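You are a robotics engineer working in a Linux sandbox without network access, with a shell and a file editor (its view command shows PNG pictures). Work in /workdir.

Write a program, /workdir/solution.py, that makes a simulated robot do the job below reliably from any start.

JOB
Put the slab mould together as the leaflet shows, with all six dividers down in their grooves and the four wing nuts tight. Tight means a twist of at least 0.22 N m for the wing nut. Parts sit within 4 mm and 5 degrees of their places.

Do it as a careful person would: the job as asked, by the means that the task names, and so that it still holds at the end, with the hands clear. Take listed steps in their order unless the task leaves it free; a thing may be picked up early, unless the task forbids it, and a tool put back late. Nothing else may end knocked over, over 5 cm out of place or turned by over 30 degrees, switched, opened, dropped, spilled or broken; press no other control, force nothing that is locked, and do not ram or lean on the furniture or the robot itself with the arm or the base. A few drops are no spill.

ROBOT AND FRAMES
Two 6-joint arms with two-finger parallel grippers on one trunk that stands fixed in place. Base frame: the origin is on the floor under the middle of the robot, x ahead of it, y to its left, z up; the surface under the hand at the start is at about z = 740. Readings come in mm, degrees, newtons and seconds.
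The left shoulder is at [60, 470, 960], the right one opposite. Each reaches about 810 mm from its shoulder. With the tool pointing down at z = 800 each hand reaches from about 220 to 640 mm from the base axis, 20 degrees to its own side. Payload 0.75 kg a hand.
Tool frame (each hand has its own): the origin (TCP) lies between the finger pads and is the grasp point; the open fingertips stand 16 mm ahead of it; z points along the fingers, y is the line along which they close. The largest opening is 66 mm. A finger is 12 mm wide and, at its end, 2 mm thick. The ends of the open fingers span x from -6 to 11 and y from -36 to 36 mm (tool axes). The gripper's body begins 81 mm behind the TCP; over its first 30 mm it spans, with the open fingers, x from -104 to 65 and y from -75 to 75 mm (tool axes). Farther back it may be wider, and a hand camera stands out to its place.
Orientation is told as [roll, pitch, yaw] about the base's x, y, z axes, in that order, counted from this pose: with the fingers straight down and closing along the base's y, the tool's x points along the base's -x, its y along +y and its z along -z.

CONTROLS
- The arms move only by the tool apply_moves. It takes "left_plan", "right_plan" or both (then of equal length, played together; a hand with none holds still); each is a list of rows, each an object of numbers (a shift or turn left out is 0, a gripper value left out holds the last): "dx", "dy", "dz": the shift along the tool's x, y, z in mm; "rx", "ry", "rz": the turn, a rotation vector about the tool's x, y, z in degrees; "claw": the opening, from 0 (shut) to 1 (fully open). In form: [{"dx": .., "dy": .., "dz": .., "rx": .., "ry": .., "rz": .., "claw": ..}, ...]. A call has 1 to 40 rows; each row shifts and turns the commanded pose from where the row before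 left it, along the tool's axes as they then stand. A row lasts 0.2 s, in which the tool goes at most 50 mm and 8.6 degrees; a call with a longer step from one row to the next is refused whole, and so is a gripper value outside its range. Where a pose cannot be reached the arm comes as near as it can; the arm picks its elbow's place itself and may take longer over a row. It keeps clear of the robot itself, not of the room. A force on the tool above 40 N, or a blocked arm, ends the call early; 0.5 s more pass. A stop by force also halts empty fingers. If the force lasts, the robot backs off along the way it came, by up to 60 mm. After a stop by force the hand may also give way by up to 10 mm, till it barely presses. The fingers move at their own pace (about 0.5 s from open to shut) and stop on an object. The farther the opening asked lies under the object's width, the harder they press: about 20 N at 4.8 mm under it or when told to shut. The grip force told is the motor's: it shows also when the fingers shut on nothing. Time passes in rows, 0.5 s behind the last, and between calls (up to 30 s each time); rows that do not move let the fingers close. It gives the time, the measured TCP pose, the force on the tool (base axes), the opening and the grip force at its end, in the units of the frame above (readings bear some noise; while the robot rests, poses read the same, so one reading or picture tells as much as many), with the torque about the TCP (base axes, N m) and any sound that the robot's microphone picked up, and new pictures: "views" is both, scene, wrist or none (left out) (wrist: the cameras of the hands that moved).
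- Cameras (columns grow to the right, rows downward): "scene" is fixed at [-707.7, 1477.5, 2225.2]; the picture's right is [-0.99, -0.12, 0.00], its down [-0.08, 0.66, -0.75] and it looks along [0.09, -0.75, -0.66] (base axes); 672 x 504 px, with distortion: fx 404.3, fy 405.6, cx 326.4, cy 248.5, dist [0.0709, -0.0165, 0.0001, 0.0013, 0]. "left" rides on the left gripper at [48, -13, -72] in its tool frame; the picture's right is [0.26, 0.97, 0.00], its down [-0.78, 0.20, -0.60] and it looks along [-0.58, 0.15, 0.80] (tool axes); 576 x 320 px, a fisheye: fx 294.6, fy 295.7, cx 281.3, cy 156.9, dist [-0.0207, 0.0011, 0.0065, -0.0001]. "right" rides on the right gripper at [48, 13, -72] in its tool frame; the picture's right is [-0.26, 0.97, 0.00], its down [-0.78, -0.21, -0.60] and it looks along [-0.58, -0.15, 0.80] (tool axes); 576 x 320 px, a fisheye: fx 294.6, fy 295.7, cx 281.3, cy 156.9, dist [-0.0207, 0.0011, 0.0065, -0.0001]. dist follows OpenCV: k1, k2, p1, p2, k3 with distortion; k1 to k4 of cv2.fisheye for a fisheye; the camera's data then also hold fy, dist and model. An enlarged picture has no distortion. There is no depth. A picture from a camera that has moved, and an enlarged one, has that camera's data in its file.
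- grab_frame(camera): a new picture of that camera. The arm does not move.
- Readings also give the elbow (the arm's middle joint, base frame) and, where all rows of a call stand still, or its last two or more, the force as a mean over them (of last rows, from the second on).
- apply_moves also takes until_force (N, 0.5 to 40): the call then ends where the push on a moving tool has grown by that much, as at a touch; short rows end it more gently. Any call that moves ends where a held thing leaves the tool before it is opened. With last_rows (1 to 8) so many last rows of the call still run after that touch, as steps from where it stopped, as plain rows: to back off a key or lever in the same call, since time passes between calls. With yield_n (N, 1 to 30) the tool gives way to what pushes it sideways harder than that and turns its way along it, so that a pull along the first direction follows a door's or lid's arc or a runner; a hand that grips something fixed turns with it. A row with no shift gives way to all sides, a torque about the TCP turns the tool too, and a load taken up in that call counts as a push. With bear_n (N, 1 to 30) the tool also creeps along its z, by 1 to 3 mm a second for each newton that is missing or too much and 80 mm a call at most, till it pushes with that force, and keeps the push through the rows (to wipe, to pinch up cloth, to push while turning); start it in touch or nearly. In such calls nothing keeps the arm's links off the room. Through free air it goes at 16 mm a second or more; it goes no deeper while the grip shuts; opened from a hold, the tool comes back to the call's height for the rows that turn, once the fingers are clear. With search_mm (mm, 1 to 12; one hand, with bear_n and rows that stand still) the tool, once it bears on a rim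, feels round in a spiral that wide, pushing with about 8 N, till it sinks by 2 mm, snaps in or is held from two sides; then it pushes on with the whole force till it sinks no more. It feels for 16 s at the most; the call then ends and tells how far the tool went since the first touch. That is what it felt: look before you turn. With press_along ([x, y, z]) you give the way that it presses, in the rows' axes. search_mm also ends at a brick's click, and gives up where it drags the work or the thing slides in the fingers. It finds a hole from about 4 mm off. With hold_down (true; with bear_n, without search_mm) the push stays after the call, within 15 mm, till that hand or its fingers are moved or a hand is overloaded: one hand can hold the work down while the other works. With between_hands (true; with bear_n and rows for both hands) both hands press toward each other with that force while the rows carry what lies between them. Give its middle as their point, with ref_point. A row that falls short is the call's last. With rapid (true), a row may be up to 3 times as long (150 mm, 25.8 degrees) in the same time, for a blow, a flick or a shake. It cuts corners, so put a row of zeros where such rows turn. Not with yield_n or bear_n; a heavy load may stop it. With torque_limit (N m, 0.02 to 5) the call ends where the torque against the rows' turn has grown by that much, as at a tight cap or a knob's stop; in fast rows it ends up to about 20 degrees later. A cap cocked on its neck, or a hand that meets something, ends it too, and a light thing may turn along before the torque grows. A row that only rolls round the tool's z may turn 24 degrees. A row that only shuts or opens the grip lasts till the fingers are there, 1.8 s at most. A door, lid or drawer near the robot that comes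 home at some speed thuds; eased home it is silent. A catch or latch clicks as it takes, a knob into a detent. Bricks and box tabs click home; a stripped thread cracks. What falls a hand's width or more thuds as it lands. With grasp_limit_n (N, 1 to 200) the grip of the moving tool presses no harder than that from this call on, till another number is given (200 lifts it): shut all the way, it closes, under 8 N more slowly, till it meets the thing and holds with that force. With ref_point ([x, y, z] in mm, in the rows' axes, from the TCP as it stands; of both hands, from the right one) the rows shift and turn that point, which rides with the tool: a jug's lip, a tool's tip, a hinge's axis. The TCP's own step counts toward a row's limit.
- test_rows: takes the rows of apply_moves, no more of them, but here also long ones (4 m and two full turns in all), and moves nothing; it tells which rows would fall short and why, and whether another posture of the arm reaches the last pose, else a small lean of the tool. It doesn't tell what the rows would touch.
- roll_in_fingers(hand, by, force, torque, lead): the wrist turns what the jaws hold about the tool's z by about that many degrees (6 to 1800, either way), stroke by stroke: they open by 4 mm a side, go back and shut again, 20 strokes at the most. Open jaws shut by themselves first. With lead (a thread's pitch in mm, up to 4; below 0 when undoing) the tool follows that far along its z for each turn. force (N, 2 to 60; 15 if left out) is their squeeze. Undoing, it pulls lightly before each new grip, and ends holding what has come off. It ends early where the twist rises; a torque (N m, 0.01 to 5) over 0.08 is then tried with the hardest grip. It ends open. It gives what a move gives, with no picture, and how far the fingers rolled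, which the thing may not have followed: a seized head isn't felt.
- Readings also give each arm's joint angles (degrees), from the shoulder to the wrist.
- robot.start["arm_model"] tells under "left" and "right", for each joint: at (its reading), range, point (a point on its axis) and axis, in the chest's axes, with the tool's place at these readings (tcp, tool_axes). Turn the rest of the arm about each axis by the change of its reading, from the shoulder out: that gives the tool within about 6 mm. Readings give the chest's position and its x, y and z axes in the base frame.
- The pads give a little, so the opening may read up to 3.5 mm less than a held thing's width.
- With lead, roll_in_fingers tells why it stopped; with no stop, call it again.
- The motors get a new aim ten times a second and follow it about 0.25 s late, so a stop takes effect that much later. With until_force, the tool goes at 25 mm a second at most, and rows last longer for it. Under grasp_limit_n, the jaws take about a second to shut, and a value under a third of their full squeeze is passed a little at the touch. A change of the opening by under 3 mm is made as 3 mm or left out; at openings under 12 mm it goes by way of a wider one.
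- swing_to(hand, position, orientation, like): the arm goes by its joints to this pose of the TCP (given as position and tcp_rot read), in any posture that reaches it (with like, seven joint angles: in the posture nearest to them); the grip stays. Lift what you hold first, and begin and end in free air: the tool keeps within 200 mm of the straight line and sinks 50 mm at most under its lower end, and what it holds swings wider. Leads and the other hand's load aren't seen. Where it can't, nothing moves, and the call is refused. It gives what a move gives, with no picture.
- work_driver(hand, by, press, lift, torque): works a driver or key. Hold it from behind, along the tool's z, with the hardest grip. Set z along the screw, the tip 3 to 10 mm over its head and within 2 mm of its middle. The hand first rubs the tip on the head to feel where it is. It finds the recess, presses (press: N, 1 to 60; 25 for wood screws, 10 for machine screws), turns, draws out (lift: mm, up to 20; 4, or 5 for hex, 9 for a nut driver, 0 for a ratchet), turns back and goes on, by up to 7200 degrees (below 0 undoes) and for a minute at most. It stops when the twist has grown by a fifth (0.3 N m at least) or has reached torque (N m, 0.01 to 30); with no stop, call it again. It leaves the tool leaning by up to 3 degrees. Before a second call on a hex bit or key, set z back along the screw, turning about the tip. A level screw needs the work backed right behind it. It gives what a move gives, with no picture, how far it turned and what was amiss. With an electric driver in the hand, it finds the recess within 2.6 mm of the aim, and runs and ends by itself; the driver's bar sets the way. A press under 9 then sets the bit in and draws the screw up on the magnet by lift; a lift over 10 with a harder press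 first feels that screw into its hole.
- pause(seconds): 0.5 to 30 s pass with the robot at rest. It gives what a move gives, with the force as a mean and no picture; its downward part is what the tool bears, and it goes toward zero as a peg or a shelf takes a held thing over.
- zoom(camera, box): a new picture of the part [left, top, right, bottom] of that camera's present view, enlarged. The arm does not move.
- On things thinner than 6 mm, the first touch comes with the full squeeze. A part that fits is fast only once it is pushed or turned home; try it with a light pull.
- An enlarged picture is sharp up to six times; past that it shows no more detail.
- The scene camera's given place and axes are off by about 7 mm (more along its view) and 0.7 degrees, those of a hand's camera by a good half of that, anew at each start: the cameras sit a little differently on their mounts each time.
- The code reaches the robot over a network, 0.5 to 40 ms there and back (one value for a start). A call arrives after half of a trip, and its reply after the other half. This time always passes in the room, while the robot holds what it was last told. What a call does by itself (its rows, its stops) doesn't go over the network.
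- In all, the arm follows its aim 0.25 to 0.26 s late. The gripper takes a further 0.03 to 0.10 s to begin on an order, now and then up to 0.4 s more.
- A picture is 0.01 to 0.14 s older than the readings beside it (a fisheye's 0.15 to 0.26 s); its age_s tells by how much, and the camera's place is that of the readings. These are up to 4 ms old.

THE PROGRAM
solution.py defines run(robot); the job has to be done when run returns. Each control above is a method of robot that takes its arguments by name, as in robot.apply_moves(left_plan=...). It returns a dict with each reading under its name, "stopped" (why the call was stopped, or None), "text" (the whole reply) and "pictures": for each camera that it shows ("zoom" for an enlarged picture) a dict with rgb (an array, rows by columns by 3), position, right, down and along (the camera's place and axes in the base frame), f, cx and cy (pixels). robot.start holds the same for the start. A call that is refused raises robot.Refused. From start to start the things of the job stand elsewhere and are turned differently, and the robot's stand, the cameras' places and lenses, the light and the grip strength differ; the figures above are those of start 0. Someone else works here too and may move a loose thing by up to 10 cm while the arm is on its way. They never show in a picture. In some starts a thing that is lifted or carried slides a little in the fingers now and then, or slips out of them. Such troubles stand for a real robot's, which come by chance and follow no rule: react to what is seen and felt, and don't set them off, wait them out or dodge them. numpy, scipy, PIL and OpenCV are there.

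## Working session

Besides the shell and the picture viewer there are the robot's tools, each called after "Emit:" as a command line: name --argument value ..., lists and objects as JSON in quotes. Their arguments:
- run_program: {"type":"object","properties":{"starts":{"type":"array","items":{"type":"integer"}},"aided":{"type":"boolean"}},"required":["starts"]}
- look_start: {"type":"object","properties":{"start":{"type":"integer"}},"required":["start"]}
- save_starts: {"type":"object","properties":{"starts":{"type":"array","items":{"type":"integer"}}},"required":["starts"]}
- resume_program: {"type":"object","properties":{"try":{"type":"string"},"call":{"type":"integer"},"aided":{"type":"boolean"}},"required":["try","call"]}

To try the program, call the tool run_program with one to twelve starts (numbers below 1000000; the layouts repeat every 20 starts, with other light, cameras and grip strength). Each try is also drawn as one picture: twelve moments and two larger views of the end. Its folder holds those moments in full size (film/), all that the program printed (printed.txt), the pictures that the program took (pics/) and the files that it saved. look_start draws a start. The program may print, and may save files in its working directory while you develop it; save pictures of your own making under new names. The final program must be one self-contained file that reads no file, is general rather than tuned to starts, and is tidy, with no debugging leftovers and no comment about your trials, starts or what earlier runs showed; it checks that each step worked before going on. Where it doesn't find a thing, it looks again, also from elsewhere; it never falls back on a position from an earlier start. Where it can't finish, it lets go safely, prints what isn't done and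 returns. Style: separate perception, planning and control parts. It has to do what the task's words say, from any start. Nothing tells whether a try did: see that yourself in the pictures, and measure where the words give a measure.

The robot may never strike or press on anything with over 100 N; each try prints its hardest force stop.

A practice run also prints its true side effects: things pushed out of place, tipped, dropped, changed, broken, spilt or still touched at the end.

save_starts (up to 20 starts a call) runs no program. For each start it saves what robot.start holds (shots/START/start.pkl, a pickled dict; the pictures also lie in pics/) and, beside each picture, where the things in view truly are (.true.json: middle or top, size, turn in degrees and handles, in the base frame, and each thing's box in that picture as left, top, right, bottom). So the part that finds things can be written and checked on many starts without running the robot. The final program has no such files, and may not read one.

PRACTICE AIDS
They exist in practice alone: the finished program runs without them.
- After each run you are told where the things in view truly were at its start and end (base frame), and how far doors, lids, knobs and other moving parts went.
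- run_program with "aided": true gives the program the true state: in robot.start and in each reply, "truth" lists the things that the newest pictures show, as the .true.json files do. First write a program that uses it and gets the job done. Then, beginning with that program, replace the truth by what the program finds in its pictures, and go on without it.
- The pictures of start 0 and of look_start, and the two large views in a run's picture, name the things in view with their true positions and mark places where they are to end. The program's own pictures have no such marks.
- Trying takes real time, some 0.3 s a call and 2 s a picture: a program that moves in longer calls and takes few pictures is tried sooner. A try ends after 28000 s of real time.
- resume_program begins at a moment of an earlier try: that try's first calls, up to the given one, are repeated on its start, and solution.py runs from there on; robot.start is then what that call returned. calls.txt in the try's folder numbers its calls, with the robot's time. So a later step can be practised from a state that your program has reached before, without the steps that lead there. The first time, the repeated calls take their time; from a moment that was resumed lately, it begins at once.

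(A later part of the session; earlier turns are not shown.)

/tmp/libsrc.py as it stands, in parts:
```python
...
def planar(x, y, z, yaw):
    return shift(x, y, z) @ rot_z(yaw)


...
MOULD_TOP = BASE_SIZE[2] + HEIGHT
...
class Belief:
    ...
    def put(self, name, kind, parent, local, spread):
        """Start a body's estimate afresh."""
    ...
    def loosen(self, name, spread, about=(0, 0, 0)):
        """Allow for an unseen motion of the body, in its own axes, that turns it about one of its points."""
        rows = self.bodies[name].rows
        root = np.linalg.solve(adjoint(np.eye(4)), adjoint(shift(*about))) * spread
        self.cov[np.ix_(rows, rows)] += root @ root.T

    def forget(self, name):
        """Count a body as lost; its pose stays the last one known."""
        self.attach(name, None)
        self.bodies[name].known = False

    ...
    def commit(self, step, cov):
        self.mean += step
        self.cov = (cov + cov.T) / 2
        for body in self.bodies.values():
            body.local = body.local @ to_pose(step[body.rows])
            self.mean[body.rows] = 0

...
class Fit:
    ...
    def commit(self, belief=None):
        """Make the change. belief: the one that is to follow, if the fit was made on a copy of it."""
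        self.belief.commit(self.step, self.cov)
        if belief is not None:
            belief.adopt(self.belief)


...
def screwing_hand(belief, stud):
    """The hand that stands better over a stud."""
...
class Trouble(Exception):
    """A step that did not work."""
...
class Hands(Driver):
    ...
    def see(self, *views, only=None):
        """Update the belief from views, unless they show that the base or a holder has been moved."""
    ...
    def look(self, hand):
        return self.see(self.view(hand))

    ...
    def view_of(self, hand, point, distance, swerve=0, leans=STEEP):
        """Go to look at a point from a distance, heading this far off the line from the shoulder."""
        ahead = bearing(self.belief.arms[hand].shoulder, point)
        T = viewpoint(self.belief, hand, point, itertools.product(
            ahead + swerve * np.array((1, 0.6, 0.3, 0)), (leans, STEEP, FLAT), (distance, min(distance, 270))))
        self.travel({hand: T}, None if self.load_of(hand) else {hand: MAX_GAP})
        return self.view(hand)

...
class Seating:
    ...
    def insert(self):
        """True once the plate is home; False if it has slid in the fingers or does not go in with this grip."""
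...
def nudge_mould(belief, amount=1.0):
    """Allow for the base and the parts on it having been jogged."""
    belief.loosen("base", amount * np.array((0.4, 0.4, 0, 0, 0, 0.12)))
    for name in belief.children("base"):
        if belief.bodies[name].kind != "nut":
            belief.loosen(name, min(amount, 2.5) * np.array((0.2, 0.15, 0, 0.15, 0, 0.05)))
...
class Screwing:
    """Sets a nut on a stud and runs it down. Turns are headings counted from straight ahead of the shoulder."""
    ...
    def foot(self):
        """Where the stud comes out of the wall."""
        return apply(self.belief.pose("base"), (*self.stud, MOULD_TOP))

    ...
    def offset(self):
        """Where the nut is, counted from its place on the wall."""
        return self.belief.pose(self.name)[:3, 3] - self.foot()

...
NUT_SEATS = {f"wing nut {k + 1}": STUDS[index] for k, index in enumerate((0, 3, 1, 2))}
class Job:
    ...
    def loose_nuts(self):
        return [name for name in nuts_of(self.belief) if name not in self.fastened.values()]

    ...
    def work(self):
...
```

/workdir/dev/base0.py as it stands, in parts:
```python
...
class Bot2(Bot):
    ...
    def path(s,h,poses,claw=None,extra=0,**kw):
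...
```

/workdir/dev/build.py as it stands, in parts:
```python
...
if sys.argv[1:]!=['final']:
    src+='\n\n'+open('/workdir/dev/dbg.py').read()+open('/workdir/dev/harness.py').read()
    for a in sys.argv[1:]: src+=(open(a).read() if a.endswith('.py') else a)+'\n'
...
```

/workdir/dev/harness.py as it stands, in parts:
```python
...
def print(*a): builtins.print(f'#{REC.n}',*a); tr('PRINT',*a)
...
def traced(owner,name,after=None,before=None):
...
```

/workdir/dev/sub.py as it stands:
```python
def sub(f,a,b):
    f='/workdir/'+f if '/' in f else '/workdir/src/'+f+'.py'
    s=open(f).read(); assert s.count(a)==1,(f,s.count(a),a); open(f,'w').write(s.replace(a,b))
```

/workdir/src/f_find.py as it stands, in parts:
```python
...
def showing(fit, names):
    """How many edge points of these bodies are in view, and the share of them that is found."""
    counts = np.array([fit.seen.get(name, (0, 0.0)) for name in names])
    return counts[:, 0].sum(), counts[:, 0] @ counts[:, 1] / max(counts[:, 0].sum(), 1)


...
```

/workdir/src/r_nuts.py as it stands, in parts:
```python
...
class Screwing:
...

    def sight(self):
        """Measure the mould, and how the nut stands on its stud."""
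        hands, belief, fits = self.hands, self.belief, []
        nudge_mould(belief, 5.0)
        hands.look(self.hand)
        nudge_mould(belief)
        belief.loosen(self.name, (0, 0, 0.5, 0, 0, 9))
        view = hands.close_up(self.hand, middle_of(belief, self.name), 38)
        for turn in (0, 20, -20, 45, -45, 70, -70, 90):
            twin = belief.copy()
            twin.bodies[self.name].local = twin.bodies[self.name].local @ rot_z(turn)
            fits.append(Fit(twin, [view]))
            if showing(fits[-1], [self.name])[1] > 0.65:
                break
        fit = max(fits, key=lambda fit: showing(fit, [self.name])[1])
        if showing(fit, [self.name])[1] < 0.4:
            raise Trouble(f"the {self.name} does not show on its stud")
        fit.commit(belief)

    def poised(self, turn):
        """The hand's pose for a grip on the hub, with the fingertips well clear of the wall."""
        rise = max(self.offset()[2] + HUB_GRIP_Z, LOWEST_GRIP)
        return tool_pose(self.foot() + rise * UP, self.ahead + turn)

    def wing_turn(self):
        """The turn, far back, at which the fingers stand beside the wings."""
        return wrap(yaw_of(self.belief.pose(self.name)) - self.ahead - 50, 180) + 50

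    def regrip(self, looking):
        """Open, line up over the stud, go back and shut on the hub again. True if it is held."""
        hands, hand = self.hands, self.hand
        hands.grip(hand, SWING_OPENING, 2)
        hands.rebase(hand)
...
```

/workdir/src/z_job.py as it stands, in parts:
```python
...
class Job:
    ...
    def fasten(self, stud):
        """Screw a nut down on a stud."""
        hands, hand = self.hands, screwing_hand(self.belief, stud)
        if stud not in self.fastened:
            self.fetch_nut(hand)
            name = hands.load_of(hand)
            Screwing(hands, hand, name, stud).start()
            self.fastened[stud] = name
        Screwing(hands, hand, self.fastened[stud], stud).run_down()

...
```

```bash
cd /workdir; cat src/g_nuts.py; cat runs/036_start315/printed.txt | head -30; grep -v "   fit" runs/037_start315/trace.txt | awk -F'[# ]' '$2>=644 && $2<=700' | cut -c1-170 | head -70
```

```text
# ----------------------------------------------------------------------------
# Perception: finding nuts, upright or fallen
# ----------------------------------------------------------------------------

LEVELS = TABLE_Z + np.array([0.0, HOLDER_FLOOR, BASE_SIZE[2], MOULD_TOP])
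NUT_PIECES = [np.array([(x, y, z) for x, y in circle(0, 0, HUB_RADIUS) for z in (0, HUB_HEIGHT)])] + [
    np.array([(sign * x, y * WING_THICKNESS / 2, z) for x, z in WING for y in (-1, 1)]) for sign in (-1, 1)]
NUT_POINTS = np.concatenate(NUT_PIECES)


def nuts_of(belief):
    return [name for name in belief.visible() if belief.bodies[name].kind == "nut"]


def middle_of(belief, name):
    return apply(belief.pose(name), belief.bodies[name].mesh.centre)


def floor_heights(belief, points):
    """The height of what lies under each of these points, nuts and hands aside."""
    placed = [(belief.bodies[name].mesh, belief.pose(name)) for name in belief.visible()
              if belief.carrier(name) is None and belief.bodies[name].kind != "nut"]
    top = np.r_[np.mean(points, 0)[:2], 2e4]
    rays = unit(np.asarray(points) - top)
    return np.maximum(top[2] + cast(top, rays, placed)[0] * rays[:, 2], TABLE_Z)


def nut_likeness(tone):
    """High where a tone is dark and not that of wood."""
    return 0.8 * tone[..., 2] - tone[..., 0]


def dark_spots(belief, view):
    """Points on the sight lines to dark grey patches of a nut's size, each with its contrast."""
    plan = Plan(belief, view, TABLE_Z + 18, 2.0)
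    bright, blue, valid = plan.tones[..., 0], plan.tones[..., 2], np.float32(plan.valid)
    like = ramp(bright, -0.1, -0.55) * ramp(blue, -0.5, -0.28) * ramp(blue, 0.3, 0.15) * valid
    x, y = np.meshgrid(*[np.arange(-18, 19) * plan.pitch] * 2)
    radius, sector = np.hypot(x, y), (np.arctan2(y, x) / RAD + 180) // 45 % 8

    def mean(mask, unseen):
        kernel = np.float32(mask / mask.sum())
        seen = cv2.filter2D(valid, -1, kernel)
        return np.where(seen > 0.6, cv2.filter2D(like, -1, kernel) / np.maximum(seen, 0.6), unseen)

    core = mean(radius < 11, -9)
    around = np.sort([mean((radius > 26) & (radius < 35) & (sector == k), 0) for k in range(8)], 0)[-3]
    score = (core - around) * (plan.points[..., 0] > belief.front - 10)
    labels, count = ndimage.label((score == ndimage.maximum_filter(score, 19)) & (score > 0.35))
    return [(score[peak], plan.points[peak]) for peak in ndimage.maximum_position(score, labels, range(1, count + 1))]


def behind_known_nut(belief, view, spot):
    eye = belief.pose(view.camera)[:3, 3]
    return any(norm(np.cross(middle_of(belief, name) - eye, unit(spot - eye))) < 17 for name in nuts_of(belief))


def resting_poses():
    """The ways that a nut rests on a floor, with its middle over the origin, and how sure each is."""
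    upright, loose = (1.5, 1.5, 0.3, 0.3, 0.3, 6), (3, 3, 3, 9, 9, 12)
    for yaw in range(0, 180, 15):
        yield rot_z(yaw), upright
        yield planar(0, 0, 2 * NUT_MIDDLE[2], yaw) @ rot_x(180), loose
    for yaw, (tilt, roll) in itertools.product(range(0, 360, 15), ((90, -22), (90, 0), (90, 22), (115, 0))):
        yield planar(0, 0, HUB_RADIUS, yaw) @ rot_x(tilt) @ rot_z(roll) @ shift(*-NUT_MIDDLE), loose


def nut_guesses(belief, view, spot):
    """Poses (score, pose, spread) of a nut near a sight line, scored by how well its outline shows."""
    camera = belief.pose(view.camera)
    eye, back = camera[:3, 3], inv(camera)
    scale = min(1.6 * norm(spot - eye) / view.focal[0], 1)
    like = cv2.resize(nut_likeness(view.tones), None, fx=scale, fy=scale, interpolation=cv2.INTER_AREA)

    def slopes(image):
        return np.dstack(np.gradient(cv2.GaussianBlur(image, (0, 0), 1.2)))

    seen = slopes(like)
    seen = np.pad(seen / (norm(seen)[..., None] + 0.04), ((70, 70), (70, 70), (0, 0)))
    for level in LEVELS:
        point = eye + (spot - eye) * (level + 11 - eye[2]) / (spot[2] - eye[2])
        if np.abs(floor_heights(belief, [(*xy, level) for xy in circle(*point[:2], 9, 8)]) - level).min() > 2:
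            continue
        centre = np.round(view.project(apply(back, point)) * scale).astype(int)
        window = seen[max(centre[1], 0):centre[1] + 141, max(centre[0], 0):centre[0] + 141]
        if window.shape[:2] != (141, 141):
            continue
        moves = [view.project(apply(back, point + d)) - view.project(apply(back, point)) for d in np.eye(3)[:2]]
        for rest, spread in resting_poses():
            T, mask = shift(*point[:2], level) @ rest, np.zeros((95, 95), np.uint8)
            for piece in NUT_PIECES:
                pixels = (view.project(apply(back @ T, piece)) + 0.5) * scale - 0.5 - centre + 47
                cv2.fillConvexPoly(mask, cv2.convexHull(np.int32(pixels * 16)), 255, cv2.LINE_AA, 4)
            outline = slopes(np.float32(mask))
            _, score, _, where = cv2.minMaxLoc(cv2.matchTemplate(window, outline, cv2.TM_CCORR))
            offset = np.linalg.solve(np.transpose(moves) * scale, np.subtract(where, 23))
            yield score / norm(outline).sum(), shift(*offset) @ T, spread


def nut_candidates(belief, view, target):
    """Points on the sight lines to what may be nuts around a target, the likeliest first."""
    rated = [(contrast, max((guess[0] for guess in nut_guesses(belief, view, spot)), default=0), spot)
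             for contrast, spot in dark_spots(belief, view)
             if norm((spot - target)[:2]) < 230 and not behind_known_nut(belief, view, spot)]
    return [spot for _, outline, spot in sorted(rated, key=lambda r: -r[0] - 3 * r[1]) if outline > 0.42]


def find_nut(belief, view, spot, name):
    """Search an enlarged view for a nut near a point: the best fit, on a copy of the belief, or None."""
    trials, tried = [], []
    for score, T, spread in sorted(nut_guesses(belief, view, spot), key=lambda guess: -guess[0]):
        if len(tried) == 6 or score < 0.3:
            break
        if any(angle_between(T[:3, 2], U[:3, 2]) < 20 and abs(T[:3, 0] @ U[:3, 0]) > 0.95 and norm((T - U)[:3, 3]) < 7
               for U in tried):
            continue
        tried.append(T)
        twin = belief.copy()
        twin.put_as_seen(name, "nut", T, view.camera, np.zeros(6))
        twin.loosen(name, spread, NUT_MIDDLE)
        fit = Fit(twin, [view], [name])
        count, share = showing(fit, [name])
        if count > 30 and share > 0.55:
            trials.append((share - 0.003 * fit.surprise + 0.05 * (tilt_of(T) < 1), fit))
    return max(trials, key=lambda trial: trial[0], default=(0, None))[1]
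wing nut 1: the nut #0 does not show on its stud
wing nut 1: the nut #0 does not show on its stud
wing nut 1: the nut #0 does not show on its stud
wing nut 1: the nut #0 does not show on its stud
wing nut 1: the nut #0 does not show on its stud
wing nut 1: the nut #0 does not show on its stud
wing nut 1: the nut #0 does not show on its stud
wing nut 1: the nut #0 does not show on its stud
wing nut 2: the base is not where it was
wing nut 4: a place is out of the left hand's reach
wing nut 4: a place is out of the left hand's reach
wing nut 4: a place is out of the left hand's reach
wing nut 4: a place is out of the left hand's reach
wing nut 4: a place is out of the left hand's reach
wing nut 4: a place is out of the left hand's reach
wing nut 4: a place is out of the left hand's reach
wing nut 4: a place is out of the left hand's reach
Not done: wing nut 1, wing nut 4
#644 sight h 0.9 turn -85 off [ 2.4  5.3 66.9] nut #0 [505.2 -94.7 820.8] tilt 0 yaw -15 roll -0 
#644 down [-0.  -0.1  0.9] nut #0 [505.2 -94.7 820.8] tilt 0 yaw -15 roll -0 
#644 CHECKPOINT  ['wing nut 1'] t 985.5
#644 == take left nut #1 hub askew 0 lean 0
#647 sight True nut #1 [438.2 329.1 761.7] tilt 0 yaw 172 roll 0  in tool [-7.5  5.3 44.9] gap 38.0
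#650 stayed 2.4 [3.6, -1.4, -0.3]
#651 sight True nut #1 [437.8 329.  761.8] tilt 0 yaw 173 roll 0  in tool [2.6 0.6 8.7] gap 38.0
#655 stayed 3.9 [3.2, -0.1, 1.9]
#658 sight False nut #1 [436.1 327.8 786.7] tilt 1 yaw -8 roll -1  in tool [-1.3  0.   8.7] gap 15.9
#659 sight True nut #1 [435.1 329.6 788.3] tilt 2 yaw -8 roll -2  in tool [-0.8  2.5  8.5] gap 15.9
#662 sight True nut #1 [344.6 199.7 851.9] tilt 1 yaw 111 roll 1  in tool [-0.7  2.4  8.3] gap 15.9
#662 on stud [ 5.6  1.2 32. ] lag [0. 0. 0.]
#665 sight True nut #1 [338.8 195.8 839.9] tilt 1 yaw 112 roll -1  in tool [-0.8  2.4  8.4] gap 15.9
#665 on stud [-0.5 -2.6 20. ] lag [0. 0. 0.]
#670 shiver lag [1.1 0.7 4.5]
#671 shiver lag [2.  0.8 5.8]
#672 shiver lag [3.  0.5 5.8]
#673 shiver lag [2.5 0.2 5.8]
#674 shiver lag [ 2.3 -0.4  5.7]
#675 shiver lag [ 2.1 -1.1  5.7]
#677 sight True nut #1 [339.9 196.4 833.8] tilt 1 yaw 112 roll -1  in tool [-0.7  2.4  8.2] gap 15.9
#677 on stud [ 0.8 -1.7 13.9] lag [ 2.1 -1.1  5.7]
#681 sight True nut #1 [336.9 199.6 834.9] tilt 0 yaw 111 roll 0  in tool [-0.7  2.4  8.3] gap 15.9
#681 on stud [-2.6  1.7 15. ] lag [0. 0. 0.]
#685 shiver lag [-1.3 -0.2  1. ]
#688 sight True nut #1 [338.7 197.3 827.8] tilt 1 yaw 113 roll -0  in tool [-0.8  2.3  8.2] gap 15.9
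#688 on stud [-0.8 -0.4  7.9] lag [-1.2  0.2  3. ]
#693 sight h 6.3 turn -85 off [-1.   2.3 26.7] nut #1 [339.7 195.6 826.2] tilt 0 yaw -126 roll -0 
#697 regrip True 99 gap 15.9 [ 0.4  0.6 25.2]
#698 stroke False 0.1 -84 gap 15.9 [ 3.2  3.8 24.9]
```

```bash
cd /workdir; grep -n "sight\b\|\.sight(" dev/*.py | head; python3 - <<'EOF'
import sys; sys.path.insert(0,'/workdir/dev')
from sub import sub
sub('r_nuts','''    def sight(self):
        """Measure the mould, and how the nut stands on its stud."""
        hands, belief, fits = self.hands, self.belief, []
        nudge_mould(belief, 5.0)
        hands.look(self.hand)
        nudge_mould(belief)
        belief.loosen(self.name, (0, 0, 0.5, 0, 0, 9))
''','''    def shows(self, doubt):
        """Measure the mould, and how the nut stands on its stud. True if it shows there."""
        hands, belief, fits = self.hands, self.belief, []
        nudge_mould(belief, 5.0)
        hands.look(self.hand)
        nudge_mould(belief)
        belief.loosen(self.name, (0, 0, doubt, 0, 0, 9))
''')
sub('r_nuts','''        if showing(fit, [self.name])[1] < 0.4:
            raise Trouble(f"the {self.name} does not show on its stud")
        fit.commit(belief)
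''','''        if showing(fit, [self.name])[1] < 0.4:
            return False
        fit.commit(belief)
        return True

    def sight(self):
        if not self.shows(0.5):
            raise Trouble(f"the {self.name} does not show on its stud")

    def is_on(self):
        """Go and see, from one side and the other, whether the nut is still on its stud."""
        for swerve in (-50, 50):
            self.hands.see(self.hands.view_of(self.hand, self.foot(), 215, swerve))
            if self.shows(3.0):
                return True
        return False
''')
sub('z_job','''        hands, hand = self.hands, screwing_hand(self.belief, stud)
        if stud not in self.fastened:
''','''        hands, hand = self.hands, screwing_hand(self.belief, stud)
        if stud in self.fastened and not Screwing(hands, hand, self.fastened[stud], stud).is_on():
            self.belief.forget(self.fastened.pop(stud))
        if stud not in self.fastened:
''')
EOF
cat dev/build.py; ls dev; sed -n 1,200p dev/hooks.py 2>/dev/null | cut -c1-200 | head -150
```

```text
dev/final_036.py:731:            sight = s[:, :3] - inv(T)[:3, 3]
dev/final_036.py:732:            s = s[np.minimum((sight * s[:, 6:9]).sum(1), (sight * s[:, 9:12]).sum(1)) < 0]
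dev/final_036.py:1039:    """Points on the sight lines to dark grey patches of a nut's size, each with its contrast."""
dev/final_036.py:1074:    """Poses (score, pose, spread) of a nut near a sight line, scored by how well its outline shows."""
dev/final_036.py:1106:    """Points on the sight lines to what may be nuts around a target, the likeliest first."""
dev/final_036.py:2769:    def sight(self):
dev/final_036.py:2803:            self.sight()
dev/final_036.py:2832:            self.sight()
dev/final_036.py:2847:        self.sight()
dev/harness.py:89:traced(None,'sight_nut',lambda r,H,h,n,s,*a:tr('sight',r,_nut(H.belief,n),'in tool',apply(inv(H.belief.pose(h)),middle_of(H.belief,n)).round(1),'gap',H.belief.gap[h]))
import sys,glob
src='\n\n'.join(open(f).read().strip('\n')+'\n' for f in sorted(glob.glob('/workdir/src/*.py')))
if sys.argv[1:]!=['final']:
    src+='\n\n'+open('/workdir/dev/dbg.py').read()+open('/workdir/dev/harness.py').read()
    for a in sys.argv[1:]: src+=(open(a).read() if a.endswith('.py') else a)+'\n'
compile(src,'solution.py','exec')
open('/workdir/solution.py','w').write(src); print(len(src.split('\n')),'lines')
base0.py
build.py
cal1.py
dbg.py
e1.py
final_036.py
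forces.py
geo.py
geo2.py
harness.py
layouts.pkl
lib.py
lint.py
logs.py
map.py
mont.py
n0.py
n1.py
n2.py
n3.py
n4.py
nutplan.py
slides.py
studs.py
sub.py
top.py
x0.py
x1.py
x2.py
x3.py
x4.py
x5.py
x6.py
```

```bash
cd /workdir; cat dev/harness.py | cut -c1-260; grep -n "def nudge_mould" -A14 src/*.py
```

```text
# ---- DEV HARNESS ----
import pickle, time, traceback, os, builtins, sys, glob
np.set_printoptions(suppress=True,precision=2,linewidth=200)
TRACE=open('trace.txt','w')
def tr(*a): builtins.print(f'#{REC.n}',*a,file=TRACE,flush=True)
def print(*a): builtins.print(f'#{REC.n}',*a); tr('PRINT',*a)
class Rec:
    def __init__(s,robot):
        s._r=robot; s.start=robot.start; s.Refused=robot.Refused; s.log=[('start',{},s.pack(robot.start))]; s.n=0; s.pics=0; s.truth=[]
    def pack(s,rep):
        rep=dict(rep); rep['pictures']={k:{**p,'rgb':cv2.imencode('.jpg',np.ascontiguousarray(p['rgb']),[1,97])[1]} for k,p in rep.get('pictures',{}).items()}
        return rep
    def __getattr__(s,name):
        def f(**kw):
            try: rep=getattr(s._r,name)(**kw)
            except s._r.Refused as e:
                tr('REFUSED',name,e); s.n+=1; s.log.append((name,kw,str(e))); raise
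            s.n+=1; s.log.append((name,kw,s.pack(rep))); s.pics+=len(rep.get('pictures',{}))
            if rep.get('truth'): s.truth=rep['truth']
            ex=[x for x in rep['text'].split('\n') if not x.startswith(('left_','right_','time_s','chest','pictures','truth','stops so far')) and 'joints allow' not in x]
            if (ex or rep.get('stopped')) and name not in('zoom','grab_frame'): tr(f'!! {name}:',ex)
            return rep
        return f
    def save(s): pickle.dump(s.log,open('log.pkl','wb'))
def dump_belief(B):
    d=dict(vars(B)); d['bodies']={n:{k:v for k,v in vars(b).items() if k!='mesh'} for n,b in B.bodies.items()}; d['arms']={h:vars(a) for h,a in B.arms.items()}
    return copy.deepcopy(d)
def load_belief(d):
    B=Belief.__new__(Belief); B.failed_grips=[]; B.false_alarms=[]; vars(B).update(copy.deepcopy(d))
    def mk(c,v): o=c.__new__(c); vars(o).update(v); return o
    B.bodies={n:mk(Body,{**v,'mesh':MESHES.get(v['kind'])}) for n,v in B.bodies.items()}; B.arms={h:mk(Arm,v) for h,v in B.arms.items()}
    return B
def checkpoint(job,tag=''):
    H=dict(vars(job.hands)); [H.pop(k) for k in('robot','belief')]; H['lens']={h:vars(v) for h,v in H['lens'].items()}; H['reply']={k:v for k,v in H['reply'].items() if k!='pictures'}
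    pickle.dump((dump_belief(job.belief),H,{k:(list(v) if k=='done' else v) for k,v in vars(job).items() if k not in('belief','hands')},REC.n),open(f'ck{REC.n}.pkl','wb')); tr('CHECKPOINT',tag,job.done[-1:], 't',job.hands.reply['time_s'])
def restore(path,robot):
    b,H,J,n=pickle.load(open(path,'rb')); job=Job.__new__(Job); job.vain_searches=job.failures_checked=0; vars(job).update(J); job.done=[{'the survey':'survey'}.get(x,x) for x in job.done]; job.belief=load_belief(b)
    job.hands=Hands.__new__(Hands); vars(job.hands).update(H,robot=robot,belief=job.belief)
    for h,v in H['lens'].items(): o=View.__new__(View); vars(o).update(v); job.hands.lens[h]=o
    if robot is not None: robot.n=n
    return job
class Done(list):
    def append(s,x): list.append(s,x); JOB.done=list(s); checkpoint(JOB); JOB.done=s
_commit=Fit.commit
def _dbg_commit(self,*a):
    _commit(self,*a)
    if 'REC' in globals():
        tr('   fit',' '.join(f'{n}:{c}/{sh:.2f}' for n,(c,sh) in sorted(self.seen.items()) if c>9 and 'finger' not in n),f'z2 {self.surprise:.0f}')
        if globals().get('DRAW',True):
            for i,e in enumerate(self.edges):
                v=e.view; cv2.imwrite(f'o{REC.n:04d}_{i}.jpg',overlay(self.belief,v,1.5 if v.dist is not None else 1),[1,85])
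Fit.commit=_dbg_commit
def traced(owner,name,after=None,before=None):
    g=globals(); f=g[name] if owner is None else getattr(owner,name)
    def w(*a,**k):
        if before: before(*a,**k)
        r=f(*a,**k)
        if after: after(r,*a,**k)
        return r
    if owner is None: g[name]=w
    else: setattr(owner,name,w)
def true_near(kind,p):
    c=[t for t in REC.truth if kind in t['name']]
    if not c: return ''
    t=min(c,key=lambda t:norm(np.array(t['centre'])-p)); return f"true-est {(np.array(t['centre'])-p).round(1)} yaw {t['yaw']} tilt {t['tilt']}"
def _chk(r,s,*a,**k):
    B=s.belief; G=inv(B.bodies[s.name].local)
    tr('check ends',r.ravel().round(1),'lag',s.hands.lag(s.hand).round(1),'pad',apply(G,PAD).round(1),'lean',round(np.degrees(np.arcsin(G[0,2])),1),'gap',B.gap[s.hand],true_near(s.kind,apply(B.pose(s.name),(0,0,25))),round(yaw_of(B.pose(s.name)),1))
traced(Seating,'check',_chk)
traced(Seating,'peck',before=lambda s,a:tr('peck',a,s.ends().ravel().round(1)))
traced(Seating,'sweep',before=lambda s,e:tr('sweep'))
traced(Seating,'lower',lambda r,s:tr('lowered',r))
traced(Seating,'release',lambda r,s:tr('released',s.name,s.ends().ravel().round(1)))
def _grip(g): return f"{apply(g,PAD).round()} {'faces' if pinched(g)==FACES else 'EDGES'} {g[:3,2].round(2)}"
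def _plate(B,n):
    T=B.pose(n); return f"{n} {middle_of(B,n).round(1)} yaw {yaw_of(T):.0f} pitch {-np.arcsin(T[2,0])/RAD:.0f} roll {np.arctan2(T[2,1],T[2,2])/RAD:.0f} tilt {tilt_of(T):.0f} {true_near(B.bodies[n].kind,middle_of(B,n))}"
traced(None,'take_plate',before=lambda H,h,g,n:tr('== carry',n,h,_grip(g),_plate(H.belief,n)))
traced(None,'pass_plate',before=lambda H,n,g,m:tr('pass',n,'held',_grip(inv(H.belief.bodies[n].local)),'to',_grip(g),m[:3,3].round()))
traced(None,'inspect_plate',lambda r,H,n:tr('inspected',r,_plate(H.belief,n)),lambda H,n:tr('found plate',_plate(H.belief,n)))
traced(Job,'search_plate',before=lambda j,n:tr('search plate',_plate(j.belief,n)))
traced(None,'clasp',lambda r,H,h,n:tr('clasp',h,n,'gap',H.belief.gap[h]))
traced(None,'haul',lambda r,H,p,g:tr('hauled to',p[-1].round(),'at',H.belief.pose('base')[:2,3].round(),round(yaw_of(H.belief.pose('base')),1),g))
traced(Job,'search',lambda r,j,k:tr('found',k,j.belief.pose(k)[:2,3].round(),round(yaw_of(j.belief.pose(k)))))
traced(Job,'survey',lambda r,j:tr('front',j.belief.front,'back',j.belief.back,*[(k,j.belief.pose(k)[:2,3].round(1)) for k in SLOTS]))
def _nut(B,n):
    T=B.pose(n); return f"{n} {middle_of(B,n).round(1)} tilt {tilt_of(T):.0f} yaw {yaw_of(T):.0f} roll {np.arcsin(T[2,0])/RAD:.0f} {true_near('nut',middle_of(B,n))}"
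traced(None,'spot_nut',lambda r,H,h,n,s:tr('spot',s.round(),_nut(H.belief,n) if r else None))
traced(None,'sight_nut',lambda r,H,h,n,s,*a:tr('sight',r,_nut(H.belief,n),'in tool',apply(inv(H.belief.pose(h)),middle_of(H.belief,n)).round(1),'gap',H.belief.gap[h]))
traced(None,'take_nut',before=lambda H,h,n,b,g:tr('== take',h,n,b,'askew',round(angle_between(-g[:3,2],UP)),'lean',round(tilt_of(H.belief.pose(n)@g@TOOL_DOWN))))
traced(None,'set_nut_down',before=lambda H,h,n,p:tr('set down',p()[:3,3].round(),'tilt',round(tilt_of(p())),'lean',round(tilt_of(p()@inv(H.belief.bodies[n].local)@TOOL_DOWN))))
traced(None,'nut_is_there',lambda r,H,n:tr('there',r,n))
traced(Job,'calibrate',lambda r,j:tr('mounts',*[j.belief.bodies[h+' camera'].local[:3,3].round(1) for h in HANDS]))
traced(Job,'right_nut',lambda r,j,n:tr('right_nut',r,n))
def _off(s): return (s.belief.pose(s.hand)[:3,3]-s.foot()).round(1)
traced(Screwing,'check',lambda r,s,x:tr('on stud',s.offset().round(1),'lag',s.hands.lag(s.hand).round(1)))
traced(Hands,'shiver',lambda r,H,h,p:tr('shiver lag',H.lag(h).round(1)) if VERBOSE else 0)
traced(Screwing,'sight',lambda r,s:tr('sight h',s.offset()[2].round(1),'turn',round(s.turn()),'off',_off(s),_nut(s.belief,s.name)))
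traced(Screwing,'regrip',lambda r,s,l:tr('regrip',r,round(s.turn()),'gap',s.belief.gap[s.hand],_off(s)) if not r or VERBOSE else 0)
traced(Screwing,'stroke',lambda r,s:tr('stroke',r,s.twist(),round(s.turn()),'gap',s.belief.gap[s.hand],_off(s)) if r or VERBOSE else 0)
traced(Screwing,'tighten',lambda r,s:tr('tighten',r,s.twist(),round(s.turn()),'gap',s.belief.gap[s.hand],_off(s)))
traced(Screwing,'run_down',lambda r,s:tr('down',s.offset().round(1),_nut(s.belief,s.name)))
def _rec(j,t):
    if t is not None:
        if not isinstance(t,Trouble): print('BUG',''.join(traceback.format_exception(type(t),t,t.__traceback__))[-700:])
        checkpoint(j,'trouble')
traced(Job,'recover',before=_rec)
def _rev(r,j):
    B=j.belief
    for seat,n in j.filled.items():
        c=np.array([(x*LENGTH[B.bodies[n].kind]/2,0,0) for x in(-1,1)]); tr('review',seat,(np.abs(apply(inv(B.pose('base')@SEATS[seat][1])@B.pose(n),c))-np.abs(c)).ravel().round(1))
traced(Job,'review',_rev)
traced(Hands,'settle',lambda r,H,h,*a,**k:tr('stayed',round(r,1),H.reply[h+'_ft_force']) if r else 0)
VERBOSE=False
def run(robot):
    global REC,JOB
    REC=Rec(robot); t0=time.time()
    try:
        JOB=restore(glob.glob('/workdir/runs/'+RESUME)[0],REC) if globals().get('RESUME') else Job(REC)
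        JOB.done=Done(JOB.done)
        globals().get('experiment',Job.work)(JOB)
    except Exception: print(traceback.format_exc()[-900:])
    finally:
        REC.save(); builtins.print(os.getcwd()[-14:],'calls',REC.n,'pics',REC.pics,'real',round(time.time()-t0),'cpu',round(time.process_time()),'done',len(JOB.done))
src/q_plates.py:235:def nudge_mould(belief, amount=1.0):
src/q_plates.py-236-    """Allow for the base and the parts on it having been jogged."""
src/q_plates.py-237-    belief.loosen("base", amount * np.array((0.4, 0.4, 0, 0, 0, 0.12)))
src/q_plates.py-238-    for name in belief.children("base"):
src/q_plates.py-239-        if belief.bodies[name].kind != "nut":
src/q_plates.py-240-            belief.loosen(name, min(amount, 2.5) * np.array((0.2, 0.15, 0, 0.15, 0, 0.05)))
```

```bash
cd /workdir; ls -d runs/034* runs/035*; grep -h "CHECKPOINT" runs/034_start2*/trace.txt | grep "wing nut 2'" | head -12; grep -l "CHECKPOINT.*wing nut 2'" runs/034_start2*/trace.txt
```

```text
runs/034_start212
runs/034_start213
runs/034_start214
runs/034_start215
runs/034_start216
runs/034_start217
runs/034_start218
runs/034_start219
runs/034_start221
runs/034_start224
runs/034_start226
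runs/034_start229
runs/035_start217
#984 CHECKPOINT  ['wing nut 2'] t 1479.8
#729 CHECKPOINT  ['wing nut 2'] t 1084.5
#765 CHECKPOINT  ['wing nut 2'] t 1191.4
#689 CHECKPOINT  ['wing nut 2'] t 1069.5
#829 CHECKPOINT  ['wing nut 2'] t 1222.3
#807 CHECKPOINT  ['wing nut 2'] t 1248.1
#817 CHECKPOINT trouble ['wing nut 2'] t 1262.6
#827 CHECKPOINT trouble ['wing nut 2'] t 1279.5
#837 CHECKPOINT trouble ['wing nut 2'] t 1296.5
#845 CHECKPOINT trouble ['wing nut 2'] t 1311.7
#854 CHECKPOINT trouble ['wing nut 2'] t 1327.8
#875 CHECKPOINT trouble ['wing nut 2'] t 1364.0
runs/034_start212/trace.txt
runs/034_start213/trace.txt
runs/034_start214/trace.txt
runs/034_start215/trace.txt
runs/034_start216/trace.txt
runs/034_start217/trace.txt
runs/034_start218/trace.txt
runs/034_start219/trace.txt
runs/034_start221/trace.txt
runs/034_start224/trace.txt
runs/034_start226/trace.txt
runs/034_start229/trace.txt
```

```bash
cd /workdir; cat > /tmp/x_on.py <<'EOF'
RESUME="034_start215/ck689.pkl"; DRAW=False
traced(Screwing,'is_on',lambda r,s:print('is_on',s.stud,r,s.offset().round(1)))
def experiment(job):
    B,H=job.belief,job.hands
    for stud,name in list(job.fastened.items()):
        B.bodies[name].local=B.bodies[name].local@planar(0,0,5,60)
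        Screwing(H,screwing_hand(B,stud),name,stud).is_on()
    for label in ('wing nut 3','wing nut 4'):
        stud=NUT_SEATS[label]; name=job.loose_nuts()[0]
        B.put(name,'nut','base',planar(*stud,MOULD_TOP+6,20),(0.15,0.15,1,0.3,0.3,7)); job.fastened[stud]=name
    job.work()
EOF
python3 dev/build.py /tmp/x_on.py
```

```text
3405 lines
```

Emit:
resume_program --try "034_start215" --call 689

```text
start 215: the program ran to its end; ended at 1078 s after 9 calls; force stops 0; side effects: none; picture: runs/038_start215/film.png
truly, at the start (base frame, mm): slab mould base middle [524.0, 61.0, 780.0], turned 91.0 degrees; mould side middle [516.0, 464.0, 775.0], turned -7.0 degrees; mould end middle [559.0, 362.0, 775.0], turned -7.0 degrees; long divider middle [488.0, -148.0, 775.0], turned -6.0 degrees; mould side middle [510.0, 414.0, 775.0], turned -7.0 degrees; mould end middle [553.0, 318.0, 775.0], turned -7.0 degrees; long divider middle [484.0, -188.0, 775.0], turned -6.0 degrees; short divider middle [480.0, -228.0, 775.0], turned -6.0 degrees; short divider middle [476.0, -267.0, 775.0], turned -6.0 degrees; short divider middle [472.0, -307.0, 775.0], turned -6.0 degrees; short divider middle [468.0, -347.0, 775.0], turned -6.0 degrees; wing nut middle [437.0, 379.0, 762.0], turned -7.0 degrees; wing nut middle [431.0, 332.0, 762.0], turned -7.0 degrees; wing nut middle [380.0, 386.0, 762.0], turned -7.0 degrees; wing nut middle [375.0, 339.0, 762.0], turned -7.0 degrees; divider holder middle [478.0, -248.0, 752.0], turned -96.0 degrees
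truly, at the end (base frame, mm): slab mould base middle [422.0, 55.0, 780.0], turned 85.0 degrees; mould side middle [517.0, 46.0, 783.0], turned 85.0 degrees; mould end middle [434.0, 173.0, 783.0], turned 175.0 degrees; long divider middle [452.0, 52.0, 783.0], turned 85.0 degrees; mould side middle [327.0, 63.0, 783.0], turned -95.0 degrees; mould end middle [411.0, -64.0, 783.0], turned -5.0 degrees; long divider middle [394.0, 57.0, 783.0], turned -95.0 degrees; short divider middle [416.0, -14.0, 783.0], turned 175.0 degrees; short divider middle [421.0, 32.0, 783.0], turned -5.0 degrees; short divider middle [425.0, 77.0, 783.0], turned 175.0 degrees; short divider middle [429.0, 123.0, 783.0], turned 175.0 degrees; wing nut middle [450.0, 469.0, 762.0], turned -10.0 degrees; wing nut middle [504.0, -92.0, 820.0], turned -16.0 degrees; wing nut middle [339.0, 202.0, 820.0], turned 80.0 degrees; wing nut middle [375.0, 339.0, 762.0], turned -7.0 degrees; divider holder middle [478.0, -248.0, 752.0], turned -96.0 degrees
#693 is_on (-139.0, -95.0) True [-0.1 -0.1  0.2]
#698 is_on (139.0, 95.0) True [0.  0.1 3.8]
#698 Traceback (most recent call last):
  File "solution.py", line 3389, in run
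    globals().get('experiment',Job.work)(JOB)
    ~~~~~~~~~~~~~~~~~~~~~~~~~~~~~~~~~~~~^^^^^
  File "solution.py", line 3401, in experiment
    stud=NUT_SEATS[label]; name=job.loose_nuts()[0]
                                ~~~~~~~~~~~~~~~~^^^
IndexError: list index out of range

s/038_start215 calls 698 pics 6 real 11 cpu 4 done 16
```

```bash
cd /workdir; sed -i 's/name=job.loose_nuts()\[0\]/name=[n for n in NUTS if n not in job.fastened.values()][0]/' /tmp/x_on.py; python3 dev/build.py /tmp/x_on.py
```

```text
3405 lines
```

Emit:
resume_program --try "034_start215" --call 689

```text
start 215: the program ran to its end; ended at 1565 s after 307 calls; force stops 0; side effects: none; picture: runs/039_start215/film.png
truly, at the start (base frame, mm): slab mould base middle [524.0, 61.0, 780.0], turned 91.0 degrees; mould side middle [516.0, 464.0, 775.0], turned -7.0 degrees; mould end middle [559.0, 362.0, 775.0], turned -7.0 degrees; long divider middle [488.0, -148.0, 775.0], turned -6.0 degrees; mould side middle [510.0, 414.0, 775.0], turned -7.0 degrees; mould end middle [553.0, 318.0, 775.0], turned -7.0 degrees; long divider middle [484.0, -188.0, 775.0], turned -6.0 degrees; short divider middle [480.0, -228.0, 775.0], turned -6.0 degrees; short divider middle [476.0, -267.0, 775.0], turned -6.0 degrees; short divider middle [472.0, -307.0, 775.0], turned -6.0 degrees; short divider middle [468.0, -347.0, 775.0], turned -6.0 degrees; wing nut middle [437.0, 379.0, 762.0], turned -7.0 degrees; wing nut middle [431.0, 332.0, 762.0], turned -7.0 degrees; wing nut middle [380.0, 386.0, 762.0], turned -7.0 degrees; wing nut middle [375.0, 339.0, 762.0], turned -7.0 degrees; divider holder middle [478.0, -248.0, 752.0], turned -96.0 degrees
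truly, at the end (base frame, mm): slab mould base middle [425.0, 54.0, 780.0], turned 87.0 degrees; mould side middle [520.0, 49.0, 783.0], turned 87.0 degrees; mould end middle [433.0, 172.0, 783.0], turned 177.0 degrees; long divider middle [456.0, 52.0, 783.0], turned 87.0 degrees; mould side middle [330.0, 58.0, 783.0], turned -93.0 degrees; mould end middle [419.0, -66.0, 783.0], turned -3.0 degrees; long divider middle [397.0, 55.0, 783.0], turned -93.0 degrees; short divider middle [422.0, -16.0, 783.0], turned 177.0 degrees; short divider middle [425.0, 31.0, 783.0], turned -3.0 degrees; short divider middle [428.0, 76.0, 783.0], turned 177.0 degrees; short divider middle [430.0, 122.0, 783.0], turned 177.0 degrees; wing nut middle [527.0, 188.0, 820.0], turned 80.0 degrees; wing nut middle [513.0, -90.0, 820.0], turned -14.0 degrees; wing nut middle [337.0, 197.0, 820.0], turned 82.0 degrees; wing nut middle [323.0, -80.0, 820.0], turned 7.0 degrees; wall holder middle [507.0, 395.0, 752.0], turned -97.0 degrees
#693 is_on (-139.0, -95.0) True [ 0.  -0.   5.1]
#698 is_on (139.0, 95.0) True [0.1 0.  3.1]
#710 is_on (-139.0, 95.0) False [-0.   0.1  5.5]
#838 is_on (139.0, -95.0) False [ 0.  -0.2 14.1]
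#996 The mould is together and its nuts are tight.
s/039_start215 calls 996 pics 110 real 713 cpu 65 done 20
```

```bash
cd /workdir; python3 dev/build.py final; python3 dev/lint.py; python3 -c "import os; os.chdir('/tmp'); import runpy; runpy.run_path('/workdir/solution.py')" && echo import ok; md5sum solution.py; cp solution.py dev/final_040.py; grep -c "DEV HARNESS" solution.py
```

```text
3228 lines
unused ['run']
attrs never read []
undefined set()
import ok
e71750772455238565de411a017eed8e  solution.py
0
```

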